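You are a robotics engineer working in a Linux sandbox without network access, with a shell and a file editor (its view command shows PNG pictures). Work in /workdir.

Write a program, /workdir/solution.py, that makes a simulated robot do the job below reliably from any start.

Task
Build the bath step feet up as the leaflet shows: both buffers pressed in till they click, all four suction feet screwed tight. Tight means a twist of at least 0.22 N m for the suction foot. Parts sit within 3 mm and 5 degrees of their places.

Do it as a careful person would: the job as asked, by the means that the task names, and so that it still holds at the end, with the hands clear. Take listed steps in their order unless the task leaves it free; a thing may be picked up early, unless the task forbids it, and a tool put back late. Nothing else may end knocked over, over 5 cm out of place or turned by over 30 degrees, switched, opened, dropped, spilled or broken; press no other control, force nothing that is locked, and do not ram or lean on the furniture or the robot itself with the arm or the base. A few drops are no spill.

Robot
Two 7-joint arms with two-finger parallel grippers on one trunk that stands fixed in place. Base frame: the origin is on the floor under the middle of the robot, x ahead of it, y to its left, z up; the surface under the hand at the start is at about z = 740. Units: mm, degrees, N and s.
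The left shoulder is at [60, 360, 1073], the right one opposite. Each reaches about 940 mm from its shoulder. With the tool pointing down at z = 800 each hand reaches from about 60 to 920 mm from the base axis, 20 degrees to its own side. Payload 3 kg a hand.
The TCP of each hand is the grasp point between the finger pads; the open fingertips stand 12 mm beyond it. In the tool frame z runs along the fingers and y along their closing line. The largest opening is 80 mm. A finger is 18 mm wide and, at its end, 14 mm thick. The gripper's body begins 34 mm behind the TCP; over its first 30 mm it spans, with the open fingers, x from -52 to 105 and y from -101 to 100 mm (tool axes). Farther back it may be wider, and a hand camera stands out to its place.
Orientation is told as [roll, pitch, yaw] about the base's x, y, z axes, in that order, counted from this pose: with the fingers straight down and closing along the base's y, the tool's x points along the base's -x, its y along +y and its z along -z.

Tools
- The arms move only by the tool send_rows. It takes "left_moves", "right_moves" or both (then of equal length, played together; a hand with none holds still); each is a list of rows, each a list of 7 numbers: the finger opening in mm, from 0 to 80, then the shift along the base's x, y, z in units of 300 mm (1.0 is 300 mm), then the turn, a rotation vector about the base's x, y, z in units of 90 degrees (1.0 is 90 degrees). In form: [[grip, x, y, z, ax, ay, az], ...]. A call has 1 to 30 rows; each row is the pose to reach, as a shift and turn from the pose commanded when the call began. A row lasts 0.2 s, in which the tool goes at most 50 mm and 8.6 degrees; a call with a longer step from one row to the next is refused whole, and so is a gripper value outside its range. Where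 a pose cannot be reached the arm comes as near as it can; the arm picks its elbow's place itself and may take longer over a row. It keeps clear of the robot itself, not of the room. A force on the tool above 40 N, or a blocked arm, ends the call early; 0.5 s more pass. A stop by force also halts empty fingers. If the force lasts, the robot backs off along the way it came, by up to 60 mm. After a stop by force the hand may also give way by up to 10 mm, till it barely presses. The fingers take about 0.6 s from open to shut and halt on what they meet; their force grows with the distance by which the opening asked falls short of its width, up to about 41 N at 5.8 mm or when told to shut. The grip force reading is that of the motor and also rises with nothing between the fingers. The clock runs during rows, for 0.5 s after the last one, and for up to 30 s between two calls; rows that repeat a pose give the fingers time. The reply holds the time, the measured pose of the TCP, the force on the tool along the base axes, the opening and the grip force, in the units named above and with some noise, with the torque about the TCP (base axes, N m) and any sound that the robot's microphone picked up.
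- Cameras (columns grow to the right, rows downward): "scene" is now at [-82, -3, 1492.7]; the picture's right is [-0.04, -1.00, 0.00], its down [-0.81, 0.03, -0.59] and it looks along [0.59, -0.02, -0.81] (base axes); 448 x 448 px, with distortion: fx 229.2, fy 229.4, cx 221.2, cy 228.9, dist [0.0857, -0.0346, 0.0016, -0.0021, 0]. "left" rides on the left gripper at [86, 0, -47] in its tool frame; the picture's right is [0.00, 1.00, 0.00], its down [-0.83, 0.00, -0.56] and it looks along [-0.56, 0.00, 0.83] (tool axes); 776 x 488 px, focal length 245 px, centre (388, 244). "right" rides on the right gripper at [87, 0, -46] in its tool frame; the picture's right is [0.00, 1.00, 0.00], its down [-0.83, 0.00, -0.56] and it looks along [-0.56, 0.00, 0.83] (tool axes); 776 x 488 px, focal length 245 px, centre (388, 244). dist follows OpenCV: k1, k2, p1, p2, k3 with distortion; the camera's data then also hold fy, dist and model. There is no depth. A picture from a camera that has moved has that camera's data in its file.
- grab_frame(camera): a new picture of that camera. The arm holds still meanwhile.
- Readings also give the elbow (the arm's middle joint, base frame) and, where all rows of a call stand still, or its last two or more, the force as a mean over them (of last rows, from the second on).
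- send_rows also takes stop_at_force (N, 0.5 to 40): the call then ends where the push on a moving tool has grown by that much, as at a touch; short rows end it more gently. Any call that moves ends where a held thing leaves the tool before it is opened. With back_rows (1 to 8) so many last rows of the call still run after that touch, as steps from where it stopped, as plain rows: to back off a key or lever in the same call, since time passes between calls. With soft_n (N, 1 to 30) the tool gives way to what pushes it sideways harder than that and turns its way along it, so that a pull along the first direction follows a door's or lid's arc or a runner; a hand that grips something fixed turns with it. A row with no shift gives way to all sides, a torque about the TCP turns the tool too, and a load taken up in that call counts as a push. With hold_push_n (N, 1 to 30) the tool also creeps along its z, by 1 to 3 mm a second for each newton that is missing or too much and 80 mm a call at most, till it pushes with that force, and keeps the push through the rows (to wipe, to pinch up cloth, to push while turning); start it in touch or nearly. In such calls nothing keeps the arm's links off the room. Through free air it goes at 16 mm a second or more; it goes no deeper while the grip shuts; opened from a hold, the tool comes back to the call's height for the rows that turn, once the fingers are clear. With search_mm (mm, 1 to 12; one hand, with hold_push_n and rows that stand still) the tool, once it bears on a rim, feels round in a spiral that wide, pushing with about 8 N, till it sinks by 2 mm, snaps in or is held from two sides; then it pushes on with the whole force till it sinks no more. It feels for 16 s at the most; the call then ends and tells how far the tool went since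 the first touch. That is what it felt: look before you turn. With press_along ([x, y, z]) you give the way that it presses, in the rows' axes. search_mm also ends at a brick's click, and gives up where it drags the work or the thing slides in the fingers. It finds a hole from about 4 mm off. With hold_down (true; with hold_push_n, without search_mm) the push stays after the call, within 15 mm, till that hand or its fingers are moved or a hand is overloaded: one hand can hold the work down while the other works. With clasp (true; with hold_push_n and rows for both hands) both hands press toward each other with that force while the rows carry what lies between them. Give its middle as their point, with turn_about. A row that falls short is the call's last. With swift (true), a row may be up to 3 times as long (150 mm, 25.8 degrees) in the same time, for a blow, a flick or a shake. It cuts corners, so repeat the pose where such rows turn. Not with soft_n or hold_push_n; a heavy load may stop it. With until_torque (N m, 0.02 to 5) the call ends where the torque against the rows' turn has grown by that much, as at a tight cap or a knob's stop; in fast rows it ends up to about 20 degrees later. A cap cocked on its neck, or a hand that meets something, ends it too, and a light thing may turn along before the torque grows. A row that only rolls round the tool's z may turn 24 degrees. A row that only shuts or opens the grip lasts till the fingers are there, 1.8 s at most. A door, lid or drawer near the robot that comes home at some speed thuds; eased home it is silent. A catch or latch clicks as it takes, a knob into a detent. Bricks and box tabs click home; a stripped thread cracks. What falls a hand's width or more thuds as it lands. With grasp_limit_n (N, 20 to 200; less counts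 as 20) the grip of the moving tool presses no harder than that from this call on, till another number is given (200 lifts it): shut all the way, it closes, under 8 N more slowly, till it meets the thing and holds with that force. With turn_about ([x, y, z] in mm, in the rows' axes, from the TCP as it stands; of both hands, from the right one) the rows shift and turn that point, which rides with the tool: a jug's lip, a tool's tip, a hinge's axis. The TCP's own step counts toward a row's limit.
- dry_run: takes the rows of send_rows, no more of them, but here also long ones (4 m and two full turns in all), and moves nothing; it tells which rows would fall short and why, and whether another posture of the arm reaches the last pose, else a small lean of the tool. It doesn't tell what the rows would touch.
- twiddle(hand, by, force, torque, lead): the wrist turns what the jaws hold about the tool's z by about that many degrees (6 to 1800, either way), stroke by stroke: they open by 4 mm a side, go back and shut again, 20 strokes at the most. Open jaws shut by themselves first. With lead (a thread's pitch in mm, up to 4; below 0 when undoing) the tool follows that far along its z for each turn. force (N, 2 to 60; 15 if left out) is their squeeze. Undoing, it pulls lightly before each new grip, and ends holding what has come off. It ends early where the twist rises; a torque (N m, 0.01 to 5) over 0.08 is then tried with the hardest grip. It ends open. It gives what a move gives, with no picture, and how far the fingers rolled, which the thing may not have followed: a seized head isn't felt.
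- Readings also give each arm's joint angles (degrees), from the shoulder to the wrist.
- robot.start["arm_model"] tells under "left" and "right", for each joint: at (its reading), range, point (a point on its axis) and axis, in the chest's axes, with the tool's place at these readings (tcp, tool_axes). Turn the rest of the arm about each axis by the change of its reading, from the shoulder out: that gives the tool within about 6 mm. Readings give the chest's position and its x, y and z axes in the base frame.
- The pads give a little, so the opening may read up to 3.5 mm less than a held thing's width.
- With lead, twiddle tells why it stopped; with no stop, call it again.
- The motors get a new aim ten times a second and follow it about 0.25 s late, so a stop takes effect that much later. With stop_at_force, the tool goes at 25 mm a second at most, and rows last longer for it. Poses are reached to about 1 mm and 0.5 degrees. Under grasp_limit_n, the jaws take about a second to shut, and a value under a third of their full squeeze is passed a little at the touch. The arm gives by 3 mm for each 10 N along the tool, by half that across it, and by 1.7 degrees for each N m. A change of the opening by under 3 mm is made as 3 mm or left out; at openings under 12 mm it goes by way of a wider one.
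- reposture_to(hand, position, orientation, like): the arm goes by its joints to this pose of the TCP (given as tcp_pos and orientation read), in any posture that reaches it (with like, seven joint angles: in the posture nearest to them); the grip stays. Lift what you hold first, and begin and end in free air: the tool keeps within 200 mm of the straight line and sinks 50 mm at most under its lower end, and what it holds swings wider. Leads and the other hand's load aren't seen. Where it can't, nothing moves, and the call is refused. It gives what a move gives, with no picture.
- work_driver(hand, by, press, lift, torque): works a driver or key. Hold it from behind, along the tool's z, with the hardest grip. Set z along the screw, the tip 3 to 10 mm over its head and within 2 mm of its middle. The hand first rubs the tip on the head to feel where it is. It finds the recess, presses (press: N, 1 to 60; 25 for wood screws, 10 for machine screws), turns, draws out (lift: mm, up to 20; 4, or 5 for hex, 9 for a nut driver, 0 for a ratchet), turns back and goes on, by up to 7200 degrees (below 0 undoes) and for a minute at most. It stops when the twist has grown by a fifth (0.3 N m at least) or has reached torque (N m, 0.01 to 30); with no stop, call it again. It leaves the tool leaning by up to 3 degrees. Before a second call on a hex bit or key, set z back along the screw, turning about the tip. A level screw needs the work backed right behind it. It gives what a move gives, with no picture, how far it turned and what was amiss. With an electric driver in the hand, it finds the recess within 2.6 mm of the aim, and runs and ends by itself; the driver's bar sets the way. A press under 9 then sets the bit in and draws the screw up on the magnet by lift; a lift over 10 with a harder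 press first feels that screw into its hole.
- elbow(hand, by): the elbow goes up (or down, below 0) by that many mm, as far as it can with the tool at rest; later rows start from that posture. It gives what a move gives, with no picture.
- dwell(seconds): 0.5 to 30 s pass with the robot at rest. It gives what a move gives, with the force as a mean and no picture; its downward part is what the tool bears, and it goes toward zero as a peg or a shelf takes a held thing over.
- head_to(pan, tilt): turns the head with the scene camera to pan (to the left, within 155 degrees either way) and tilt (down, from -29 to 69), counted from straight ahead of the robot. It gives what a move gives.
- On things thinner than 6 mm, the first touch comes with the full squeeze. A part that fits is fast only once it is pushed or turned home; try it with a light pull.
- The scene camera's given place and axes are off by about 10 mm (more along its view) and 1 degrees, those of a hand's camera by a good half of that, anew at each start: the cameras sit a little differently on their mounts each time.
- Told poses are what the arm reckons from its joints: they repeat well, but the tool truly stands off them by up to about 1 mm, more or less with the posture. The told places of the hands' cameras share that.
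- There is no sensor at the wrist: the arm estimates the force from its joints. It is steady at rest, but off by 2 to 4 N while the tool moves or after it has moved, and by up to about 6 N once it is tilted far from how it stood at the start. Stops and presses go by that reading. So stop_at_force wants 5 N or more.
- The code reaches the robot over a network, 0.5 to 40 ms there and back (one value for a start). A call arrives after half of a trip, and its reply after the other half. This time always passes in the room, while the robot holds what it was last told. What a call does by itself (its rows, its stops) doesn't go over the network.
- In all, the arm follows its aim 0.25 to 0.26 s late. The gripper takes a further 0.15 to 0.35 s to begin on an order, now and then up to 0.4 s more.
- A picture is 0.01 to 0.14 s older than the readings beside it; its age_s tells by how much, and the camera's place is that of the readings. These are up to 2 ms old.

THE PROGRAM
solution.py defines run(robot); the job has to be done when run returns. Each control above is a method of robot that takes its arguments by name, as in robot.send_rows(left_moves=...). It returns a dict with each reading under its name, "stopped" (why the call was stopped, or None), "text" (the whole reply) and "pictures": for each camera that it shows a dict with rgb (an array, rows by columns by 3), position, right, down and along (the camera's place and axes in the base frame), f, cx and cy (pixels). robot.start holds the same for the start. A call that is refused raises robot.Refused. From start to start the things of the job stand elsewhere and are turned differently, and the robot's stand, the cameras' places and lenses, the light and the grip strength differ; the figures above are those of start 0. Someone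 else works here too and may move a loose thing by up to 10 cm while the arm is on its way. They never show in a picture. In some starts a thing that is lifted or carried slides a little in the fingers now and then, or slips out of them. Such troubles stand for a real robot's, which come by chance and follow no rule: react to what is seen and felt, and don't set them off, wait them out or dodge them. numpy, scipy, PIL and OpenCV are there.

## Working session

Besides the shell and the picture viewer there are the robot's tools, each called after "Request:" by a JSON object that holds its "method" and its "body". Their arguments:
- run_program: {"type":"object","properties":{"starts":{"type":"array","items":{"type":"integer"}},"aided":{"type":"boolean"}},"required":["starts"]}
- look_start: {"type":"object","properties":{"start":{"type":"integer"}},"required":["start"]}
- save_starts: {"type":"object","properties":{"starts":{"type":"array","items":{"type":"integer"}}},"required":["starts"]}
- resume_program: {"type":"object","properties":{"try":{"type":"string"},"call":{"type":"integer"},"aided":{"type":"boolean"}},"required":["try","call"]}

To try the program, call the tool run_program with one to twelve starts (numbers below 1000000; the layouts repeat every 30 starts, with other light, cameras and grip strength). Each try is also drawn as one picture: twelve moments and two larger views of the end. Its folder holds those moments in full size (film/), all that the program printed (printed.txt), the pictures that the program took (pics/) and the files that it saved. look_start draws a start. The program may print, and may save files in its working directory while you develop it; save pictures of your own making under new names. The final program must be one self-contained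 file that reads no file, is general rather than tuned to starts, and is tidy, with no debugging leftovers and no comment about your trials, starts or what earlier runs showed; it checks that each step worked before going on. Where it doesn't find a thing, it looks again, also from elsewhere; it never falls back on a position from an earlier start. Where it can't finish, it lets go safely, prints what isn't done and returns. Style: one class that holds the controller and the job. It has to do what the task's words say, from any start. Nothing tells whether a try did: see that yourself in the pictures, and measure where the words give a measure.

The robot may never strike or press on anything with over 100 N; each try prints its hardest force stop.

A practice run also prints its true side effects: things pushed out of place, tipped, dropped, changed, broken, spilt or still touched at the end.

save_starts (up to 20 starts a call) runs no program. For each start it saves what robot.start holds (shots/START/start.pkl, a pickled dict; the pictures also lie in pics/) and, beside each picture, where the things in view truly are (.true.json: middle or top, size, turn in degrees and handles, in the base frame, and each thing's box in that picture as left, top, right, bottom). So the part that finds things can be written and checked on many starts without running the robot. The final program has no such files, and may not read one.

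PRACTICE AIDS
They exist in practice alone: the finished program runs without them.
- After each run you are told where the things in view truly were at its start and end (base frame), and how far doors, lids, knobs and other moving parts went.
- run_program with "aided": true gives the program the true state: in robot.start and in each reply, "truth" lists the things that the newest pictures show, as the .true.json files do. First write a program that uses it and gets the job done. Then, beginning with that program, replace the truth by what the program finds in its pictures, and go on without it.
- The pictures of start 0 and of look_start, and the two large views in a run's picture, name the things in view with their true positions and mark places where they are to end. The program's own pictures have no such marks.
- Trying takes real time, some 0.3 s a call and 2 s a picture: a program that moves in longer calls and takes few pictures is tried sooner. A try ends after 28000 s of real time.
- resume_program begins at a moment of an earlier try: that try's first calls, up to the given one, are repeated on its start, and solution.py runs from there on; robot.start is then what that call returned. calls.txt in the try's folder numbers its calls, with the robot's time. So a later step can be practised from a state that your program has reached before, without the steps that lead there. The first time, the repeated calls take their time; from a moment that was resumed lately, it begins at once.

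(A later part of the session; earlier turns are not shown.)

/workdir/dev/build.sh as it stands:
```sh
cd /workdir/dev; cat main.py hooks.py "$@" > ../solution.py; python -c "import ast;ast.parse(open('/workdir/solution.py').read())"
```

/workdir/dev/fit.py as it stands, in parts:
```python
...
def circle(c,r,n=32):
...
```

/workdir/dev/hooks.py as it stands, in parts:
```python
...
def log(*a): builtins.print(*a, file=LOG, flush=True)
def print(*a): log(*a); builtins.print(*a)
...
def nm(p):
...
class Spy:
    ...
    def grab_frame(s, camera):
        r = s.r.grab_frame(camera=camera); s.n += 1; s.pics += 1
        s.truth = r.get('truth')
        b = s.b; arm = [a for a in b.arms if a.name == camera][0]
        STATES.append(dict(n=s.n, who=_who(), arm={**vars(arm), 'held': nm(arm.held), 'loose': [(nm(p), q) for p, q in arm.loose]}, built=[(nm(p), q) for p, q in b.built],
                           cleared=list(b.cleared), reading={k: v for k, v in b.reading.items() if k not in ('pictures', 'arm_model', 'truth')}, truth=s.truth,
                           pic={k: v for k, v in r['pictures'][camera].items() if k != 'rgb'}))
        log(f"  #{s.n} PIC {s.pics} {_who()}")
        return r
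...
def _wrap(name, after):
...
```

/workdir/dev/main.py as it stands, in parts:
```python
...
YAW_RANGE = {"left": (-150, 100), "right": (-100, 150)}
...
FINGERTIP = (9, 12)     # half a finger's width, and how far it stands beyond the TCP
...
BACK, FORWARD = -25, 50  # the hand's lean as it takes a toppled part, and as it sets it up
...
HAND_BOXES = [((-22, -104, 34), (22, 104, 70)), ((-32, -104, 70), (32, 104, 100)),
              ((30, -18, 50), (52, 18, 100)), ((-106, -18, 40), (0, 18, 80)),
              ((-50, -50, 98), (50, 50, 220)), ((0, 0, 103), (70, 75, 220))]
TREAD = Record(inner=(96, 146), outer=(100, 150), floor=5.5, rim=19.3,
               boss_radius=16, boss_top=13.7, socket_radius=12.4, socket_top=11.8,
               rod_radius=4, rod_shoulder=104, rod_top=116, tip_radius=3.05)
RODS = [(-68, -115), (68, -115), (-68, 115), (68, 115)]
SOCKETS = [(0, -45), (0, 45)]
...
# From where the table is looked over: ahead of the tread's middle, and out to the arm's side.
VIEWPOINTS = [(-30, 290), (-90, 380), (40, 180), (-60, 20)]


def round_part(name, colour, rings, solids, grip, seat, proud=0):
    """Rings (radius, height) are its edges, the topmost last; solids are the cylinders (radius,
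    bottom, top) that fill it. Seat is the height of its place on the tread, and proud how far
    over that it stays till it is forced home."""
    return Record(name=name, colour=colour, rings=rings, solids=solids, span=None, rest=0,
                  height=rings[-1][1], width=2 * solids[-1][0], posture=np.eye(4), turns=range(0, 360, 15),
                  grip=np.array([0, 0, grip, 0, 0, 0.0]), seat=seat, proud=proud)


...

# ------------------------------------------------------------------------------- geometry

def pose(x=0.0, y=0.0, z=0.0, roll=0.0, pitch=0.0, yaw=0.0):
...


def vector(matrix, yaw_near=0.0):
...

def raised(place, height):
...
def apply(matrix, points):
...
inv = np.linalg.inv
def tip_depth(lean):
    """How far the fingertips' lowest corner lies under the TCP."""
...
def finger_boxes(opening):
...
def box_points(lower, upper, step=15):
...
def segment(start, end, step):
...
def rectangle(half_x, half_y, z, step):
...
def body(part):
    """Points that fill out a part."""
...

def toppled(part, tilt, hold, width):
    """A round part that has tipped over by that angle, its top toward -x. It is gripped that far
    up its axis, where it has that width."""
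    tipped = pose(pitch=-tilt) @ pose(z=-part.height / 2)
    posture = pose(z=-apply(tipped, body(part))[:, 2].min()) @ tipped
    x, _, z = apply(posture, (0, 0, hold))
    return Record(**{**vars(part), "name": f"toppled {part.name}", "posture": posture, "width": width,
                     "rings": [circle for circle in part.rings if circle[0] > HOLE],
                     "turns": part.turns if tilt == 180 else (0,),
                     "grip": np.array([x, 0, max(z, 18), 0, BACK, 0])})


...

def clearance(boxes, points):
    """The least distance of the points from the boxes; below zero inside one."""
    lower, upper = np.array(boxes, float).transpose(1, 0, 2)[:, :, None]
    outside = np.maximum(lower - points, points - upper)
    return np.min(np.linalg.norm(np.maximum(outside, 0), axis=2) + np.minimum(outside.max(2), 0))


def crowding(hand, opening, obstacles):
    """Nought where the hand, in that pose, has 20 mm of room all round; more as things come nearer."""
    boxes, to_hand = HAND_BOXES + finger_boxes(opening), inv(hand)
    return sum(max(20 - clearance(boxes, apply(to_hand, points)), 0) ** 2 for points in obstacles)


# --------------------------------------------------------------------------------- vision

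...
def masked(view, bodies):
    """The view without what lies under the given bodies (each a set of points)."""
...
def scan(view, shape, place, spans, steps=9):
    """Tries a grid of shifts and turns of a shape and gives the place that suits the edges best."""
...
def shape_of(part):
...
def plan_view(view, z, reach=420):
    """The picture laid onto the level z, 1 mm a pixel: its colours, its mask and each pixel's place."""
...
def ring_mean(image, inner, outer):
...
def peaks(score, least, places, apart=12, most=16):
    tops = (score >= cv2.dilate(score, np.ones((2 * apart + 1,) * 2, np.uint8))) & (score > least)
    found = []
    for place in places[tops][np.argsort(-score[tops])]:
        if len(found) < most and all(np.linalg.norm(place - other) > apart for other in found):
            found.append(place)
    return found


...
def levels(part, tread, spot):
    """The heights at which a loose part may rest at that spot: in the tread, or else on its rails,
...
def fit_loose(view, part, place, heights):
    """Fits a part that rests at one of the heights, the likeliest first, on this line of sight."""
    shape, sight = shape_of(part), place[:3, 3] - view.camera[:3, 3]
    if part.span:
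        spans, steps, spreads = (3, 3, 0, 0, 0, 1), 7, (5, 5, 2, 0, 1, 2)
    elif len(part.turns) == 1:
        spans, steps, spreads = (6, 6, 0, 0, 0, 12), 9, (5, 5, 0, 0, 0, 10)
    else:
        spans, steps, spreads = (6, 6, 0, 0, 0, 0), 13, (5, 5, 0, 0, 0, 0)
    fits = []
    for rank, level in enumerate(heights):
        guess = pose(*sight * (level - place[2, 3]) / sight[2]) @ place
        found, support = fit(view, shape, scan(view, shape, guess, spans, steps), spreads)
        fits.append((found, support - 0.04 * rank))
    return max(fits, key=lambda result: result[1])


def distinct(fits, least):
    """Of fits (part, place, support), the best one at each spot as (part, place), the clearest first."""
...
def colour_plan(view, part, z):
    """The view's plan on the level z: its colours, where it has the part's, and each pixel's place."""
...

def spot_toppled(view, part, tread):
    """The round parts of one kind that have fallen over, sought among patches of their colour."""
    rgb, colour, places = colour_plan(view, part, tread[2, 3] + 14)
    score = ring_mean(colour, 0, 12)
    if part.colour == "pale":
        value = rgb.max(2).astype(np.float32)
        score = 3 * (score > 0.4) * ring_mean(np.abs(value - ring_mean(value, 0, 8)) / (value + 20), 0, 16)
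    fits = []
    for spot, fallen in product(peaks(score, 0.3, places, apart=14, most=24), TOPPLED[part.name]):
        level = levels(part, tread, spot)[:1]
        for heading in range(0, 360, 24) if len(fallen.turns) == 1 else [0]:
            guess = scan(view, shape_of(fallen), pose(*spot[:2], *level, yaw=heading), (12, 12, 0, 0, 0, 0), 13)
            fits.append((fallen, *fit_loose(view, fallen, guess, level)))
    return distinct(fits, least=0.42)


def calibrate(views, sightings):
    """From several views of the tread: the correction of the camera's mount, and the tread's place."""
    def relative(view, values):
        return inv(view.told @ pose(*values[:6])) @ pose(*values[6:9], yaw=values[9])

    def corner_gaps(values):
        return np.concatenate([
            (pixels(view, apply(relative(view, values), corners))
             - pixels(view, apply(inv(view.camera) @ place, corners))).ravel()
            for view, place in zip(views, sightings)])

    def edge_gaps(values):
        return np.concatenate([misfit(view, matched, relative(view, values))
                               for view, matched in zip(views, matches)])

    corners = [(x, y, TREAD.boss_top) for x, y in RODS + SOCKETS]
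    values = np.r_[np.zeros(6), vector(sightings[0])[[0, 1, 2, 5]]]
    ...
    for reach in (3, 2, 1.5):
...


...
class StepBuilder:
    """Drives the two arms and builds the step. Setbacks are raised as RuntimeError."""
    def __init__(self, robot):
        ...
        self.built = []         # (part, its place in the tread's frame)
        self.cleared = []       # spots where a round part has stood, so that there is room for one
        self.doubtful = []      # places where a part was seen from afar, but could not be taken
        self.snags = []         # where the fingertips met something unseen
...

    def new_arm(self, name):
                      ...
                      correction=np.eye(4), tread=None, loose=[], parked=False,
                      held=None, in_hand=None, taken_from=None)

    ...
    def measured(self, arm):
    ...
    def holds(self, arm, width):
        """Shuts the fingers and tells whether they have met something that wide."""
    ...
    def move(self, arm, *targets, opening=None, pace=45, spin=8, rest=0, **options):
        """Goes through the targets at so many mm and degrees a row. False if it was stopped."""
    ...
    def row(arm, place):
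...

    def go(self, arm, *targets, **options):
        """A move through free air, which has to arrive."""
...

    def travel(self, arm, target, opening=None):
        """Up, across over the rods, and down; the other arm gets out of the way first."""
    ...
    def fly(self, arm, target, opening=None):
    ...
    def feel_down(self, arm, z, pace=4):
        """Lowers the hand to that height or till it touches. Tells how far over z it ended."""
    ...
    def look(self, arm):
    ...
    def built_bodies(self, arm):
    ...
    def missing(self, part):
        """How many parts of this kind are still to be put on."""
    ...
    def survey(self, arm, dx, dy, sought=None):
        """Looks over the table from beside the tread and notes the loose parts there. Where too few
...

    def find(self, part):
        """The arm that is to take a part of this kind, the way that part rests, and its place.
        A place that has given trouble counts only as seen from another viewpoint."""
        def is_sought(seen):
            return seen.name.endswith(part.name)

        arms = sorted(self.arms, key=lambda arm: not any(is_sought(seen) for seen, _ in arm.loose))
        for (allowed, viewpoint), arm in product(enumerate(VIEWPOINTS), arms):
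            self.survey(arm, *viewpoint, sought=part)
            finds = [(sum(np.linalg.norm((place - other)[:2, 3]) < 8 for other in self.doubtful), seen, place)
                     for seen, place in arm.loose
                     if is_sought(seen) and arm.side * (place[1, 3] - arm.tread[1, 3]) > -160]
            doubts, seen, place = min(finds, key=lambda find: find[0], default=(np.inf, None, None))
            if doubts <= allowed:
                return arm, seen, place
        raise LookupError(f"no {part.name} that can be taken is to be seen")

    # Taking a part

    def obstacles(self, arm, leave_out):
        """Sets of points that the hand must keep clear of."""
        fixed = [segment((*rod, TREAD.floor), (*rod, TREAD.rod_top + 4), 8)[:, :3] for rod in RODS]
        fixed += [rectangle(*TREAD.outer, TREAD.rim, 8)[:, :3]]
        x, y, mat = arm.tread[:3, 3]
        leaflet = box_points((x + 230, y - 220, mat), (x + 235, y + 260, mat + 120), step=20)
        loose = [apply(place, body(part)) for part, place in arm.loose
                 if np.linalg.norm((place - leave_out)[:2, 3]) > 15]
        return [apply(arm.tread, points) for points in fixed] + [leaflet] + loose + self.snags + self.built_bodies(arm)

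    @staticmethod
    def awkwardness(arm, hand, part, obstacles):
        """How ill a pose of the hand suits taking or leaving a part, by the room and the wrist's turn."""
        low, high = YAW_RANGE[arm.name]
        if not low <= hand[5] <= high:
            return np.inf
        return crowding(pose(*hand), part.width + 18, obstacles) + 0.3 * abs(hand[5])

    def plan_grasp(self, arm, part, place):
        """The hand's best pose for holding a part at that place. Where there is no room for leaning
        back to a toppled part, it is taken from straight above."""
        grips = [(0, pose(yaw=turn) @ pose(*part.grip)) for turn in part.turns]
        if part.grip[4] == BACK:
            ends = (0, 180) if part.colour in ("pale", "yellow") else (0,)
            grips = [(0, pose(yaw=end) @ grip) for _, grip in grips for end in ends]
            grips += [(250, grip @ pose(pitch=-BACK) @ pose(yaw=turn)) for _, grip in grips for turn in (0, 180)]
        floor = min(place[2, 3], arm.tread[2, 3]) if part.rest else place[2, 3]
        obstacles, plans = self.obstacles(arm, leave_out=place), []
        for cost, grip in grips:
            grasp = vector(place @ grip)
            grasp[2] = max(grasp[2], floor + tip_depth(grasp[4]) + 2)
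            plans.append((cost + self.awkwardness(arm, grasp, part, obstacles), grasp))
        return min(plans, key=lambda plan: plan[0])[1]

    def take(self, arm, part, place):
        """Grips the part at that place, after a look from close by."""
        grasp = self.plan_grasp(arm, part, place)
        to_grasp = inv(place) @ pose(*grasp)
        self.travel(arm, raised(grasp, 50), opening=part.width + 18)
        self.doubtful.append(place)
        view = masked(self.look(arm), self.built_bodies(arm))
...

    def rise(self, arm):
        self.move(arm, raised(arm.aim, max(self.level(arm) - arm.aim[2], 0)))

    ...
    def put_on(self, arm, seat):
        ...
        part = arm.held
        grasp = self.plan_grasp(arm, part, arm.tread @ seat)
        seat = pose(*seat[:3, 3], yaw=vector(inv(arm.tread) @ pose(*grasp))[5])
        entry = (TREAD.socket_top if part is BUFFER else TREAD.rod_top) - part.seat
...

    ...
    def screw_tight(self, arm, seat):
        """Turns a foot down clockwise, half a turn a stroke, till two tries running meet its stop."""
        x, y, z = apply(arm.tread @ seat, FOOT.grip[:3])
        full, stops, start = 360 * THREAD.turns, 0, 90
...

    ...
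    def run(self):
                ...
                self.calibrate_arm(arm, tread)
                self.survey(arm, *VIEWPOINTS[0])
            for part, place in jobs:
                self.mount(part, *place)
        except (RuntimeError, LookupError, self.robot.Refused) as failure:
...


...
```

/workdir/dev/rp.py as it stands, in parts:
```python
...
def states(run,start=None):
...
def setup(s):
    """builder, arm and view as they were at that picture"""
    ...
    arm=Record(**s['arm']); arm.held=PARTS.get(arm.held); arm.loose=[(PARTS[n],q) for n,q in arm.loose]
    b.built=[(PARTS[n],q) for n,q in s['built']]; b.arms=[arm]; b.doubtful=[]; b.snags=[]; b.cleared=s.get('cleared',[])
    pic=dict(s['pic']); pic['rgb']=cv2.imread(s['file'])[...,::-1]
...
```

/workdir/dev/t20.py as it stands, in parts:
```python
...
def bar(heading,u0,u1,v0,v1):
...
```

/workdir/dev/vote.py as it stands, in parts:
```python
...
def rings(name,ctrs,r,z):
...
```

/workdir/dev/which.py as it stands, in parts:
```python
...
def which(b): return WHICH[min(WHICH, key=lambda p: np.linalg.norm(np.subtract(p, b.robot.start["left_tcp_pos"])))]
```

```bash
cd /workdir/dev; cp main.py main_020.py; cat > t22.py <<'EOF'
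from t20 import *
def detect(v,tread):
    rgb,free,places=plan_view(v,tread[2,3]+20)
    free&=(np.abs(places[...,0]-tread[0,3])<185)&(np.abs(places[...,1]-tread[1,3])<480)
    smooth=np.log(cv2.GaussianBlur(rgb.astype(np.float32)+8,(0,0),1.3))
    t=smooth@np.float32([-.5,1,-.5]); mat=np.percentile(t[free],65)
    metal=(np.clip((mat-t)/0.03,0,1)*free).astype(np.float32)
    gx,gy=np.gradient(smooth.mean(2))
    A=[];B=[];C=[]
    for h in range(0,180,10):
        c,s=np.cos(np.radians(h)),np.sin(np.radians(h))
        e=((np.tanh(np.abs(c*gy-s*gx)/0.03)-np.tanh(np.abs(c*gx+s*gy)/0.03))*free).astype(np.float32)
        f=lambda im,*a:cv2.filter2D(im,-1,bar(h,*a))
        sur=np.sort([f(metal,-22,22,15,21),f(metal,-22,22,-21,-15),f(metal,28,34,-9,9),f(metal,-34,-28,-9,9)],0)
        A.append(f(metal,-23,23,-9,9)-sur[2:].mean(0)); B.append(f(e,-20,20,-12,12))
    return np.array(A),np.array(B),places
def allcases():
    for run,st in ((19,8),(20,7),(20,11)):
        S=states(run,st); seen=set()
        for n,s in S.items():
            fallen=[t for t in s['truth'] if 30<t['tilt']<150 and t['name']=='leg tube']
            if s['who'].startswith('take'):
                if not any(np.linalg.norm(np.array(t['centre'][:2])-s['arm']['aim'][:2])<35 for t in fallen): continue
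            elif not s['who'].startswith('survey'): continue
            key=(str([t['centre'] for t in fallen]),tuple(np.round(s['arm']['aim'][:2],-1)))
            if not fallen or key in seen: continue
            seen.add(key); yield run,st,n,s,fallen
if __name__=='__main__':
  for run,st,n,s,fallen in allcases():
    b,arm,v=setup(s); b.travel=lambda *a,**k:None
    if s['who'].startswith('survey'): b.survey(arm,0,0)
    v=masked(v,b.built_bodies(arm)+[apply(q,body(p)) for p,q in arm.loose if 'topp' not in p.name])
    t=time.time(); A,B,places=detect(v,arm.tread); t=time.time()-t
    C=A+B; sc=C.max(0); out=[]
    for p in peaks(sc,0.3,places,20,4):
        i,j=(p[:2]-places[0,0,:2]).astype(int); k=C[:,i,j].argmax(); f=min(fallen,key=lambda f:np.linalg.norm(p[:2]-f['centre'][:2])); d=p[:2]-f['centre'][:2]
        out.append(f"{sc[i,j]:.2f}={A[k,i,j]:.2f}+{B[k,i,j]:.2f}"+(f"[T {d[0]:.0f},{d[1]:.0f} h{k*10}]" if np.linalg.norm(d)<25 else f"({p[0]:.0f},{p[1]:.0f})"))
    print(st,n,s['who'][:4],np.round(arm.aim[:2]),len(fallen),f'{t:.1f}s',*out)
EOF
python t22.py
```

```text
8 175 surv [530. 244.] 1 5.9s 1.40=0.84+0.56[T -1,-1 h50] 0.72=0.36+0.36(717,-19) 0.61=0.06+0.56(630,110) 0.60=0.39+0.20(466,44)
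8 178 surv [ 530. -334.] 1 6.2s 0.78=0.37+0.41(632,-193) 0.76=0.47+0.30(722,-79) 0.64=-0.00+0.64(650,-83) 0.63=0.38+0.25(466,-126)
8 181 surv [470. 334.] 1 5.9s 1.38=0.74+0.64[T -2,-2 h60] 0.61=0.09+0.52(564,128) 0.61=0.28+0.34(648,322) 0.60=0.26+0.35(458,93)
7 33 take [630. 162.] 2 6.6s 1.29=0.82+0.47[T -4,-4 h80] 0.80=0.52+0.27[T 3,-1 h150] 0.78=0.27+0.51(735,86) 0.69=-0.03+0.71(531,-196)
7 49 surv [500. -24.] 2 5.8s 0.97=0.55+0.42[T -9,0 h80] 0.84=0.49+0.35[T 5,0 h150] 0.73=-0.01+0.74(552,-183) 0.72=0.30+0.42(724,-220)
7 51 surv [600. 136.] 2 4.8s 1.58=0.90+0.68[T -5,2 h80] 1.42=0.85+0.57[T -1,1 h150] 0.70=0.00+0.69(566,-179) 0.65=-0.00+0.65(646,-40)
7 53 surv [470. 336.] 2 5.1s 1.42=0.86+0.57[T 3,-3 h150] 1.00=0.43+0.57[T -8,-1 h80] 0.67=0.00+0.67(647,-81) 0.63=-0.01+0.64(646,10)
7 55 surv [530. 246.] 2 6.3s 1.35=0.84+0.52[T 1,0 h150] 1.27=0.65+0.62[T -7,1 h80] 0.81=0.38+0.44(717,-15) 0.66=-0.00+0.66(646,-23)
7 58 take [490. 187.] 2 5.3s 0.87=0.43+0.44[T 14,-6 h150] 0.65=-0.01+0.66(564,2) 0.61=0.12+0.49(647,-149) 0.61=0.16+0.44(519,110)
7 66 take [594. 144.] 2 5.1s 1.16=0.80+0.37[T -5,5 h150] 1.00=0.64+0.36[T -2,7 h80] 0.71=0.21+0.50(715,72) 0.70=0.45+0.25(428,367)
11 50 surv [500. -25.] 1 6.2s 1.29=0.84+0.45[T 1,6 h50] 0.65=0.24+0.42(722,114) 0.65=0.01+0.64(544,-183) 0.56=0.13+0.43(695,-196)
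11 52 surv [600. 135.] 1 5.5s 1.32=0.77+0.55[T 0,1 h50] 0.66=0.43+0.22(671,-244) 0.64=-0.00+0.64(557,-180) 0.59=-0.00+0.59(650,-45)
11 54 surv [470. 335.] 1 6.0s 1.48=0.84+0.64[T 1,0 h50] 0.66=0.23+0.43(728,-31) 0.55=0.22+0.33(647,323) 0.54=0.01+0.53(649,11)
11 56 surv [530. 245.] 1 7.0s 1.29=0.83+0.46[T -1,1 h50] 0.76=0.42+0.34(722,-13) 0.59=0.05+0.53(629,112) 0.58=0.00+0.58(647,-57)
11 59 take [564. 240.] 1 6.5s 1.03=0.61+0.42[T 0,7 h40] 0.83=0.31+0.52(625,114) 0.78=0.58+0.20(453,424) 0.75=0.17+0.58(577,112)
11 68 surv [530. 245.] 1 6.8s 1.23=0.68+0.55[T 2,1 h160] 0.73=0.37+0.36(724,-16) 0.63=0.08+0.55(628,111) 0.61=-0.00+0.61(647,-21)
11 83 take [666. 247.] 1 6.2s 1.10=0.79+0.31[T -1,2 h160] 0.80=0.21+0.59(588,137) 0.68=0.18+0.50(651,-14) 0.58=0.24+0.34(633,130)
11 104 take [634. 259.] 1 6.1s 0.91=0.46+0.45(734,183) 0.90=0.25+0.64(701,-116) 0.79=0.35+0.44(593,157) 0.73=0.26+0.47(729,109)
```

```bash
cd /workdir/dev; cat > ed3.py <<'EOF'
import re
s=open('main_020.py').read()
def rep(a,b,n=1):
    global s
    assert s.count(a)==n,(s.count(a),a)
    s=s.replace(a,b)
def cut(a,b):
    global s
    i=s.index(a); j=s.index(b,i); out=s[i:j]; s=s[:i]+s[j:]; return out
# ---- parts section, now after the geometry
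cut('def round_part(','# ------------------------------------------------------------------------------- geometry')
cut('def toppled(part','def clearance(')
parts='''# ---------------------------------------------------------------------------------- parts

def grip(hand, width, cost=0):
    """A way to take a part: the hand's pose in the part's frame, and the width that the fingers meet."""
    return Record(hand=hand, width=width, cost=cost)


def round_part(name, colour, rings, solids, hold, seat, proud=0):
    """Rings (radius, height) are its edges, the topmost last; solids are the cylinders (radius,
    bottom, top) that fill it. It is gripped at the height hold. Seat is the height of its place on
    the tread, and proud how far over that it stays till it is forced home."""
    width = 2 * solids[-1][0]
    return Record(name=name, colour=colour, rings=rings, solids=solids, span=None, rest=0, tilt=0,
                  posture=np.eye(4), height=rings[-1][1], width=width, hold=hold, seat=seat, proud=proud,
                  grips=[grip(pose(z=hold, yaw=turn), width) for turn in range(0, 360, 15)])


def brace(name, colour, span, shift, lean, seat):
    """A brace waits on rails. It is taken with the hand leaning, so that the camera sees its near hole."""
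    return Record(name=name, colour=colour, span=span, rest=10, tilt=0, height=8, width=28, seat=seat, proud=0,
                  grips=[grip(pose(yaw=turn) @ pose(shift, 0, 8, pitch=lean), 28) for turn in (0, 180)])


def toppled(part, tilt, hold, width, turns, others):
    """A round part that has tipped over by that angle, its top toward -x. To be set up, it is taken
    leaning back, that far up its axis, where it has that width, from one of the turns. Others are
    grips (hold, width, turn) from straight above, good only for carrying it to where there is room."""
    tipped = pose(pitch=-tilt) @ pose(z=-part.height / 2)
    posture = pose(z=-apply(tipped, body(part))[:, 2].min()) @ tipped

    def on_axis(height):
        x, _, z = apply(posture, (0, 0, height))
        return pose(x, 0, max(z, 18))

    grips = [grip(pose(yaw=turn) @ on_axis(hold) @ pose(pitch=BACK), width, 1000) for turn in turns]
    grips += [grip(on_axis(height) @ pose(yaw=turn + half), across, 3000)
              for height, across, turn in others for half in (0, 180)]
    return Record(**{**vars(part), "name": f"toppled {part.name}", "tilt": tilt, "posture": posture,
                     "rings": [circle for circle in part.rings if circle[0] > HOLE], "grips": grips})


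HOLE = 4.6
BUFFER = round_part("buffer", "black", [(12.2, 2.3), (15.85, 10.5), (15.75, 22.7)],
                    [(12, 2.3, 10), (15.8, 10.5, 22.6)], hold=24, seat=2.5, proud=1)
TUBE = round_part("leg tube", "pale", [(14, 1), (13.25, 50), (HOLE, 50)], [(14, 1, 49)],
                  hold=46, seat=14, proud=104)
LONG_BRACE = brace("long brace", "pale", span=230, shift=-12, lean=28, seat=64)
CROSS_BRACE = brace("cross brace", "blue", span=136, shift=-8, lean=12, seat=72)
SPACER = round_part("spacer", "yellow", [(14, 0.8), (14, 23.25), (HOLE, 24)], [(14, 0.8, 23.2)],
                    hold=20, seat=80)
FOOT = round_part("suction foot", "teal", [(15.7, 0.8), (14.65, 15.6), (24.95, 33.4), (23.1, 33.9)],
                  [(15.7, 0.8, 14.5), (13, 16, 23), (17, 24, 27), (21, 28, 31), (24.9, 33, 33.3)],
                  hold=32, seat=104, proud=3.75)

# The other ways in which a part can come to rest.
TOPPLED = {BUFFER.name: [toppled(BUFFER, 90, 17, 31.6, [0], [(17, 31.6, 0), (12, 20.4, 90)])],
           TUBE.name: [toppled(TUBE, 90, 42, 28, [0, 180], [(25, 28, 0), (25, 50, 90)])],
           SPACER.name: [toppled(SPACER, 90, 18, 28, [0, 180], [(12, 28, 0), (12, 24, 90)])],
           FOOT.name: [toppled(FOOT, 74.3, 32, 49.8, [0], [(32, 49.8, 0), (8, 31, 0)]),
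                       toppled(FOOT, 180, 8, 31, range(0, 360, 30), [(8, 31, 0), (8, 31, 90)])]}

# The leaflet's steps: each part with its places (x, y, yaw) on the tread.
STEPS = [(BUFFER, [(x, y, 0) for x, y in SOCKETS]),
         (TUBE, [(x, y, 0) for x, y in RODS]),
         (LONG_BRACE, [(68, 0, 90), (-68, 0, 90)]),
         (CROSS_BRACE, [(0, 115, 0), (0, -115, 0)]),
         (SPACER, [(x, y, 0) for x, y in RODS]),
         (FOOT, [(x, y, 0) for x, y in reversed(RODS)])]


'''
cut('def crowding(','# --------------------------------------------------------------------------------- vision')
rep('# --------------------------------------------------------------------------------- vision',
'''def crowding(hand, boxes, obstacles):
    """Nought where the boxes, with the hand in that pose, have 20 mm of room all round; more as
    things come nearer, and far more for each thing that they would hit."""
    gaps = np.array([clearance(boxes, apply(inv(hand), points)) for points in obstacles])
    return np.sum(np.maximum(20 - gaps, 0) ** 2 + 5000 * (gaps < 2))


'''+parts+'# --------------------------------------------------------------------------------- vision')
rep('    elif len(part.turns) == 1:\n','    elif part.tilt % 180:\n')
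# ---- detection
cut('def spot_toppled(','def calibrate(')
rep('def calibrate(','''def spot_lying_tubes(view, tread):
    """A lying tube shows no clear edges, but it lacks the mat's tint and its glints run along it."""
    rgb, free, places = plan_view(view, tread[2, 3] + 20)
    light = np.log(cv2.GaussianBlur(rgb.astype(np.float32) + 8, (0, 0), 1.3))
    tint = light @ np.float32([-0.5, 1, -0.5])
    free &= np.all(np.abs(places - tread[:3, 3])[..., :2] < WORKPLACE, axis=2)
    metal = np.clip((np.percentile(tint[free], 65) - tint) / 0.03, 0, 1) * free
    patches, slopes = ring_mean(metal, 0, 4), np.dstack(np.gradient(light.mean(2)))
    offsets = np.dstack(np.mgrid[-26:27, -26:27])
    scores = []
    for heading in range(0, 180, 6):
        axes = pose(yaw=heading)[:2, :2]
        bar = np.all(np.abs(offsets @ axes) < (22, 10), axis=2).astype(np.float32)
        streaks = np.tanh(np.abs(slopes @ axes) / 0.03) @ (-1, 1) * free
        beside = np.array([*product((-31, 31), (-5, 5)), *product((-12, 12), (-19, 19))]) @ axes.T
        around = np.sort([np.roll(patches, shift, (0, 1)) for shift in beside.round().astype(int)], 0)
        scores.append(cv2.filter2D(np.float32(metal + streaks), -1, bar / bar.sum()) - around[4:].mean(0))
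    finds = np.dstack([places[..., :2], 6 * np.argmax(scores, 0)])
    return [pose(x, y, tread[2, 3], yaw=heading) for x, y, heading in peaks(np.max(scores, 0), 0.85, finds, apart=24)]


def spot_toppled(view, part, tread):
    """The round parts of one kind that have fallen over, sought among patches of their colour."""
    if part is TUBE:
        return list(product(TOPPLED[part.name], spot_lying_tubes(view, tread)))
    _, colour, places = colour_plan(view, part, tread[2, 3] + 14)
    colour &= np.all(np.abs(places - tread[:3, 3])[..., :2] < WORKPLACE, axis=2)
    fits = []
    for spot, fallen in product(peaks(ring_mean(colour, 0, 12), 0.3, places, apart=14), TOPPLED[part.name]):
        for level, heading in product(levels(part, tread, spot), range(0, 360, 24) if fallen.tilt % 180 else [0]):
            guess = scan(view, shape_of(fallen), pose(*spot[:2], level, yaw=heading), (12, 12, 0, 0, 0, 0), 13)
            fits.append((fallen, *fit_loose(view, fallen, guess, [level])))
    return distinct(fits, least=0.42)


def calibrate(''')
rep('''        if len(found) < most and all(np.linalg.norm(place - other) > apart for other in found):''',
    '''        if len(found) < most and all(np.linalg.norm((place - other)[:2]) > apart for other in found):''')
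rep('''VIEWPOINTS = [(-30, 290), (-90, 380), (40, 180), (-60, 20)]
''','''VIEWPOINTS = [(-30, 290), (-90, 380), (40, 180), (-60, 20)]
WORKPLACE = (200, 520)  # how far from the tread's middle a fallen part is sought
''')
# ---- the job
rep('''        self.cleared = []       # spots where a round part has stood, so that there is room for one
''','''        self.stands = []        # spots on the mat where round parts stood at first
''')
rep('''                      held=None, in_hand=None, taken_from=None)''','''                      held=None, grip=None, in_hand=None, taken_from=None)''')
rep('''    def go(self, arm, *targets, **options):''','''    def reaches(self, arm, target):
        """Whether the arm can fly to the target and come down on it."""
        over = [raised(place, max(self.level(arm) - place[2], 0)) for place in (arm.aim, target)]
        rows = [self.row(arm, place) for place in (*np.linspace(*over, 5), target)]
        return "every row is in reach" in self.robot.dry_run(**{f"{arm.name}_moves": rows})["text"]

    def go(self, arm, *targets, **options):''')
cut('    def find(self, part):','    # Taking a part')
rep('    # Taking a part','''    def find(self, part):
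        """The arm that is to take a part of this kind, the way that part rests, and its place; the
        handiest first. A place that has given trouble counts only as seen from another viewpoint."""
        def is_sought(seen):
            return seen.name.endswith(part.name)

        def doubts(place):
            return sum(np.linalg.norm((place - other)[:2, 3]) < 8 for other in self.doubtful)

        arms = sorted(self.arms, key=lambda arm: not any(is_sought(seen) for seen, _ in arm.loose))
        for (allowed, viewpoint), arm in product(enumerate(VIEWPOINTS), arms):
            self.survey(arm, *viewpoint, sought=part)
            finds = [(seen, place) for seen, place in arm.loose if is_sought(seen) and doubts(place) <= allowed
                     and arm.side * (place[1, 3] - arm.tread[1, 3]) > -160]
            if finds:
                return arm, *min(finds, key=lambda find: (doubts(find[1]), self.grasps(arm, *find)[0].cost))
        raise LookupError(f"no {part.name} that can be taken is to be seen")

    # Taking a part''')
cut('    def obstacles(self, arm, leave_out):','    def rise(self, arm):')
rep('    def rise(self, arm):','''    def obstacles(self, arm, leave_out):
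        """Sets of points that the hand must keep clear of; what is built also bars the room under it."""
        fixed = [segment((*rod, TREAD.floor), (*rod, TREAD.rod_top + 4), 8)[:, :3] for rod in RODS]
        fixed += [rectangle(*TREAD.outer, TREAD.rim, 8)[:, :3]]
        x, y, mat = arm.tread[:3, 3]
        leaflet = box_points((x + 230, y - 220, mat), (x + 235, y + 260, mat + 120), step=20)
        loose = [apply(place, body(part)) for part, place in arm.loose
                 if np.linalg.norm((place - leave_out)[:2, 3]) > 15]
        built = [np.vstack([points, points - (0, 0, 50)]) for points in self.built_bodies(arm)]
        return [apply(arm.tread, points) for points in fixed] + [leaflet] + loose + built + self.snags

    @staticmethod
    def awkwardness(arm, hand, width, obstacles, load=()):
        """How ill a pose of the hand suits taking or leaving a part, by the room and the wrist's turn."""
        low, high = YAW_RANGE[arm.name]
        if not low <= hand[5] <= high:
            return np.inf
        return crowding(pose(*hand), [*HAND_BOXES, *finger_boxes(width + 18), *load], obstacles) + 0.3 * abs(hand[5])

    def grasps(self, arm, part, place):
        """The poses of the hand for holding a part at that place, each with its grip, the best first."""
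        floor = min(place[2, 3], arm.tread[2, 3]) if part.rest else place[2, 3]
        obstacles, plans = self.obstacles(arm, leave_out=place), []
        for way in part.grips:
            hand = vector(place @ way.hand)
            hand[2] = max(hand[2], floor + tip_depth(hand[4]) + 2)
            plans.append(Record(hand=hand, grip=way, cost=way.cost + self.awkwardness(arm, hand, way.width, obstacles)))
        return sorted(plans, key=lambda plan: plan.cost)

    def first_in_reach(self, arm, plans):
        for plan in plans[:25]:
            if plan.cost < np.inf and self.reaches(arm, plan.hand):
                return plan
        raise RuntimeError(f"the {arm.name} hand cannot get there")

    def take(self, arm, part, place):
        """Grips the part at that place, after a look from close by where its edges can be seen."""
        self.doubtful.append(place)
        plan = self.first_in_reach(arm, self.grasps(arm, part, place))
        to_grasp = inv(place) @ pose(*plan.hand)
        self.travel(arm, raised(plan.hand, 50), opening=plan.grip.width + 18)
        if part not in TOPPLED[TUBE.name]:
            view = masked(self.look(arm), self.built_bodies(arm))
            place, support = fit_loose(view, part, place, levels(part, arm.tread, place[:3, 3]))
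            if support < 0.3:
                raise RuntimeError(f"the {part.name} is no longer where it was")
        grasp = vector(place @ to_grasp, plan.hand[5])
        self.go(arm, raised(grasp, 50 if part.tilt else 35))
        if self.feel_down(arm, grasp[2], pace=5) > 5:
            tips = [(0, side * (arm.opening / 2 + 7), -FINGERTIP[1]) for side in (-1, 1)]
            self.snags.append(apply(pose(*self.measured(arm)), tips))
            raise RuntimeError(f"something is in the way of the fingers at the {part.name}")
        if not self.holds(arm, plan.grip.width):
            raise RuntimeError(f"the fingers did not close on the {part.name}")
        self.doubtful.pop()
        arm.held, arm.grip, arm.in_hand, arm.taken_from = part, plan.grip, inv(to_grasp), grasp
        if not part.tilt:
            view = self.look(arm)
            place, _ = fit_loose(view, part, place, [place[2, 3]])
            x, _, z, _, pitch, _ = vector(inv(view.hand) @ place @ pose(yaw=vector(to_grasp)[5]))
            arm.in_hand = pose(x, 0, z, 0, pitch, 0)

    def set_up(self, arm):
        """Puts a toppled part down where there is room: on its end if the hand took it leaning back,
        or else so that it can be taken that way next."""
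        leaning, next_grip = arm.taken_from[4] < BACK / 2, arm.held.grips[0]
        obstacles = self.obstacles(arm, leave_out=pose(*arm.taken_from) @ arm.in_hand)
        points = apply(arm.in_hand, body(arm.held))
        stands = [spot for spot in self.stands if arm.side * (spot[1] - arm.tread[1, 3]) > 0]
        plans = []
        for spot, dx, dy, yaw in product(stands, (-20, 20), (-20, 20), range(-150, 151, 30)):
            hand = np.array([spot[0] + dx, spot[1] + dy, 0, 0, FORWARD * leaning, yaw])
            hand[2] = spot[2] - apply(pose(*hand), points)[:, 2].min()
            cost = self.awkwardness(arm, hand, arm.grip.width, obstacles, [(points.min(0), points.max(0))])
            if not leaning:
                then = vector(pose(*hand) @ arm.in_hand @ next_grip.hand)
                cost += self.awkwardness(arm, then, next_grip.width, obstacles)
            plans.append(Record(hand=hand, cost=cost + 0.1 * abs(hand[0] - arm.tread[0, 3])))
        hand = self.first_in_reach(arm, sorted(plans, key=lambda plan: plan.cost)).hand
        self.travel(arm, raised(hand, 40))
        self.feel_down(arm, hand[2] - 6, pace=3)
        arm.held = None

    def let_go(self, arm):
        """Sets down what the hand holds where it came from, opens and rises."""
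        try:
            if arm.held:
                self.fly(arm, raised(arm.taken_from, 30))
                self.feel_down(arm, arm.taken_from[2] - 8, pace=3)
        except RuntimeError as setback:
            print(f"While setting down: {setback}.")
        arm.held = None
        self.move(arm, opening=arm.opening or self.reading[f"{arm.name}_opening"] + 18)
        self.rise(arm)

    def rise(self, arm):''')
rep('''        grasp = self.plan_grasp(arm, part, arm.tread @ seat)
''','''        grasp = self.grasps(arm, part, arm.tread @ seat)[0].hand
''')
rep('apply(arm.tread @ seat, FOOT.grip[:3])','apply(arm.tread @ seat, (0, 0, FOOT.hold))')
rep('''                self.survey(arm, *VIEWPOINTS[0])
''','''                self.survey(arm, *VIEWPOINTS[0])
                self.stands += [place[:3, 3] for part, place in arm.loose if not part.span]
''')
open('main.py','w').write(s)
EOF
python ed3.py && python -c "import main" && sed -i 's/cleared=list(b.cleared)/stands=list(b.stands)/; s/'"'held': nm(arm.held),"'/'"'held': nm(arm.held), 'grip': None,"'/' hooks.py && sed -i "s/b.cleared=s.get('cleared',\[\])/b.stands=s.get('stands',[])/" rp.py
cat > t23.py <<'EOF'
from t22 import *
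for run,st,n,s,fallen in allcases():
    if not s['who'].startswith('survey'): continue
    b,arm,v=setup(s); b.travel=lambda *a,**k:None; b.survey(arm,0,0)
    v=masked(v,b.built_bodies(arm)+[apply(q,body(p)) for p,q in arm.loose])
    rec=[]; pk=main.peaks
    def spy(score,least,places,**k):
        rec[:]=[score,places]; return pk(score,0.4,places,**k)[:4]
    main.peaks=spy; t=time.time(); F=spot_lying_tubes(v,arm.tread); t=time.time()-t; main.peaks=pk; out=[]
    for q in F:
        p=vector(q); i,j=(p[:2]-rec[1][0,0,:2]).round().astype(int); f=min(fallen,key=lambda f:np.linalg.norm(p[:2]-f['centre'][:2])); d=p[:2]-f['centre'][:2]
        out.append(f"{rec[0][i,j]:.2f}"+(f"[T {d[0]:.0f},{d[1]:.0f} h{p[5]:.0f}]" if np.linalg.norm(d)<25 else f"({p[0]:.0f},{p[1]:.0f})"))
    print(st,n,np.round(arm.aim[:2]),len(fallen),f'{t:.1f}s',*out)
EOF
python t23.py
```

```text
8 175 [530. 244.] 1 3.4s 1.56[T -1,-2 h54] 0.80(589,-170) 0.80(551,-171) 0.79(717,-19)
8 178 [ 530. -334.] 1 3.5s 0.81(634,-198) 0.80(536,85) 0.79(717,-80) 0.69(654,75)
8 181 [470. 334.] 1 4.3s 1.51[T -1,-2 h54] 0.80(742,-58) 0.79(650,-71) 0.68(563,129)
7 49 [500. -24.] 2 4.3s 0.93[T -11,1 h72] 0.89[T 4,-2 h156] 0.79(552,-182) 0.78(731,-224)
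7 51 [600. 136.] 2 3.7s 1.49[T -5,2 h84] 1.43[T -2,0 h156] 0.73(648,-22) 0.69(566,-182)
7 53 [470. 336.] 2 3.4s 1.43[T 4,-3 h156] 0.97(649,-73) 0.92[T -4,-3 h84] 0.76(742,-56)
7 55 [530. 246.] 2 3.4s 1.44[T 1,-1 h156] 1.20[T -7,1 h84] 0.85(718,-15) 0.77(554,-171)
11 50 [500. -25.] 1 4.0s 1.26[T 1,7 h48] 0.79(735,-224) 0.78(731,119) 0.71(543,-183)
11 52 [600. 135.] 1 4.1s 1.31[T 2,-1 h48] 0.64(651,-45) 0.64(669,-247) 0.62(651,-93)
11 54 [470. 335.] 1 4.3s 1.54[T 0,0 h48] 0.85(650,-89) 0.74(745,-55) 0.61(648,330)
11 56 [530. 245.] 1 3.8s 1.33[T 0,0 h48] 0.78(721,-13) 0.64(568,-180) 0.62(650,-10)
11 68 [530. 245.] 1 4.1s 1.17[T 1,-1 h156] 0.73(720,-15) 0.65(650,-19) 0.64(553,-178)
```

```bash
cd /workdir/dev; python - <<'EOF'
s=open('main.py').read()
def rep(a,b,n=1):
    global s
    assert s.count(a)==n,(s.count(a),a)
    s=s.replace(a,b)
rep('peaks(np.max(scores, 0), 0.85, finds, apart=24)','peaks(np.max(scores, 0), 1, finds, apart=24)')
rep('''        for plan in plans[:25]:
            if plan.cost < np.inf and self.reaches(arm, plan.hand):
                return plan
        raise RuntimeError(f"the {arm.name} hand cannot get there")
''','''        return next((plan for plan in plans[:25] if plan.cost < np.inf and self.reaches(arm, plan.hand)), plans[0])
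''')
open('main.py','w').write(s)
EOF
cat > x3.py <<'EOF'

def job(b):
    k = which(b); rng = np.random.default_rng(k + 100)
    todo = {0: [], 1: [TUBE, FOOT], 2: [BUFFER, SPACER], 3: [TUBE, SPACER, FOOT]}[k % 4]
    todo = [p.name for p in todo]
    inner = StepBuilder.put_on
    def put_on(s, arm, seat):
        part = arm.held
        if part.name not in todo: return inner(s, arm, seat)
        todo.remove(part.name)
        obstacles = s.obstacles(arm, leave_out=pose(*arm.taken_from) @ arm.in_hand)
        lean = 42 if part is TUBE else 62; up = rng.uniform(25, 55)
        plans = []
        for yaw in range(-150, 151, 15):
            hand = np.r_[raised(arm.taken_from, up)[:3], 0, lean, yaw]
            plans.append(Record(hand=hand, cost=s.awkwardness(arm, hand, part.width, obstacles) + rng.uniform(0, 200)))
        hand = s.first_in_reach(arm, sorted(plans, key=lambda p: p.cost)).hand
        s.travel(arm, hand); arm.held = None; s.move(arm, opening=70); s.rise(arm)
        raise RuntimeError(f"INJECTED {part.name} {hand.round()}")
    StepBuilder.put_on = put_on
    _wrap('set_up', lambda s, r, arm: (arm.taken_from.round(), '->', arm.aim.round()))
    _wrap('find', lambda s, r, part: (nm(r[1]), vector(r[2]).round(), [(t['name'], t['centre'], t['tilt']) for t in s.robot.truth or [] if t['tilt'] > 8]))
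    b.run()
EOF
sh build.sh which.py x3.py
cat > t24.py <<'EOF'
from rp import *
S=states(19,8)
for n,s in S.items():
    if not s['who'].startswith('survey') or n>176: continue
    b,arm,v=setup(s); b.travel=lambda *a,**k:None; b.reaches=lambda *a:True
    part=next(p for p,_ in STEPS if b.missing(p))
    t=time.time(); b.survey(arm,0,0,sought=part); t1=time.time()
    out=[(p.name,q[:2,3].round(),[(g.hand[4:].round(),round(g.cost)) for g in b.grasps(arm,p,q)[:1]]) for p,q in arm.loose if p.name.endswith(part.name)]
    print(n,arm.name,f'{t1-t:.1f} {time.time()-t1:.1f}',out)
    if n<20 : stands=[q[:3,3] for p,q in arm.loose if not p.span]
    if n==175:
        p,q=arm.loose[-1]; b.stands=[np.array([x,y,q[2,3]]) for x in (480,550,630,700) for y in (160,225)]
        for g in b.grasps(arm,p,q):
            if g.cost==np.inf: continue
            arm.held,arm.grip,arm.taken_from,arm.in_hand=p,g.grip,g.hand,inv(pose(*g.hand))@q
            b.travel=lambda arm,h:print('   ',g.hand.round(),round(g.cost),'->',h.round()); b.feel_down=lambda *a,**k:0
            t=time.time(); b.set_up(arm); print('     ',round(time.time()-t,1))
EOF
python t24.py
```

```text
13 right 1.2 0.1 [('buffer', array([ 670., -316.]), [(array([ 0., 60.]), 18)]), ('buffer', array([ 671., -251.]), [(array([  0., 135.]), 40)])]
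24 left 6.9 0.0 []
27 right 1.1 0.1 [('buffer', array([ 671., -251.]), [(array([  0., 135.]), 40)]), ('buffer', array([ 670., -316.]), [(array([ 0., 60.]), 18)])]
50 right 1.3 0.1 [('buffer', array([ 670., -316.]), [(array([ 0., 60.]), 18)])]
76 left 1.5 0.2 [('leg tube', array([479., 223.]), [(array([ 0., 45.]), 14)]), ('leg tube', array([550., 159.]), [(array([  0., -60.]), 43)]), ('leg tube', array([480., 159.]), [(array([ 0., 45.]), 14)]), ('leg tube', array([549., 224.]), [(array([ 0., 45.]), 14)])]
105 left 1.3 0.2 [('leg tube', array([549., 159.]), [(array([  0., -60.]), 48)]), ('leg tube', array([480., 158.]), [(array([  0., -30.]), 9)]), ('leg tube', array([549., 224.]), [(array([ 0., 45.]), 14)])]
135 left 1.2 0.1 [('leg tube', array([549., 224.]), [(array([0., 0.]), 0)]), ('leg tube', array([480., 159.]), [(array([  0., -30.]), 9)])]
164 left 1.2 0.1 [('leg tube', array([480., 159.]), [(array([  0., -30.]), 9)])]
175 left 5.1 0.0 [('toppled leg tube', array([502., 191.]), [(array([-25.,  54.]), 1317)])]
    [492. 177. 770.   0. -25.  54.] 1317 -> [530. 205. 836.   0.  50.   0.]
      1.5
    [502. 191. 770.   0.   0. -36.] 3011 -> [530. 205. 810.   0.   0. -90.]
      2.7
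    [502. 191. 770.   0.   0.  54.] 3016 -> [570. 205. 810.   0.   0.   0.]
      2.2
    [ 502.  191.  770.    0.    0. -126.] 3038 -> [ 570.  205.  810.    0.    0. -150.]
      2.6
    [ 512.  205.  770.    0.  -25. -126.] 6671 -> [530. 205. 836.   0.  50.   0.]
      1.4
```

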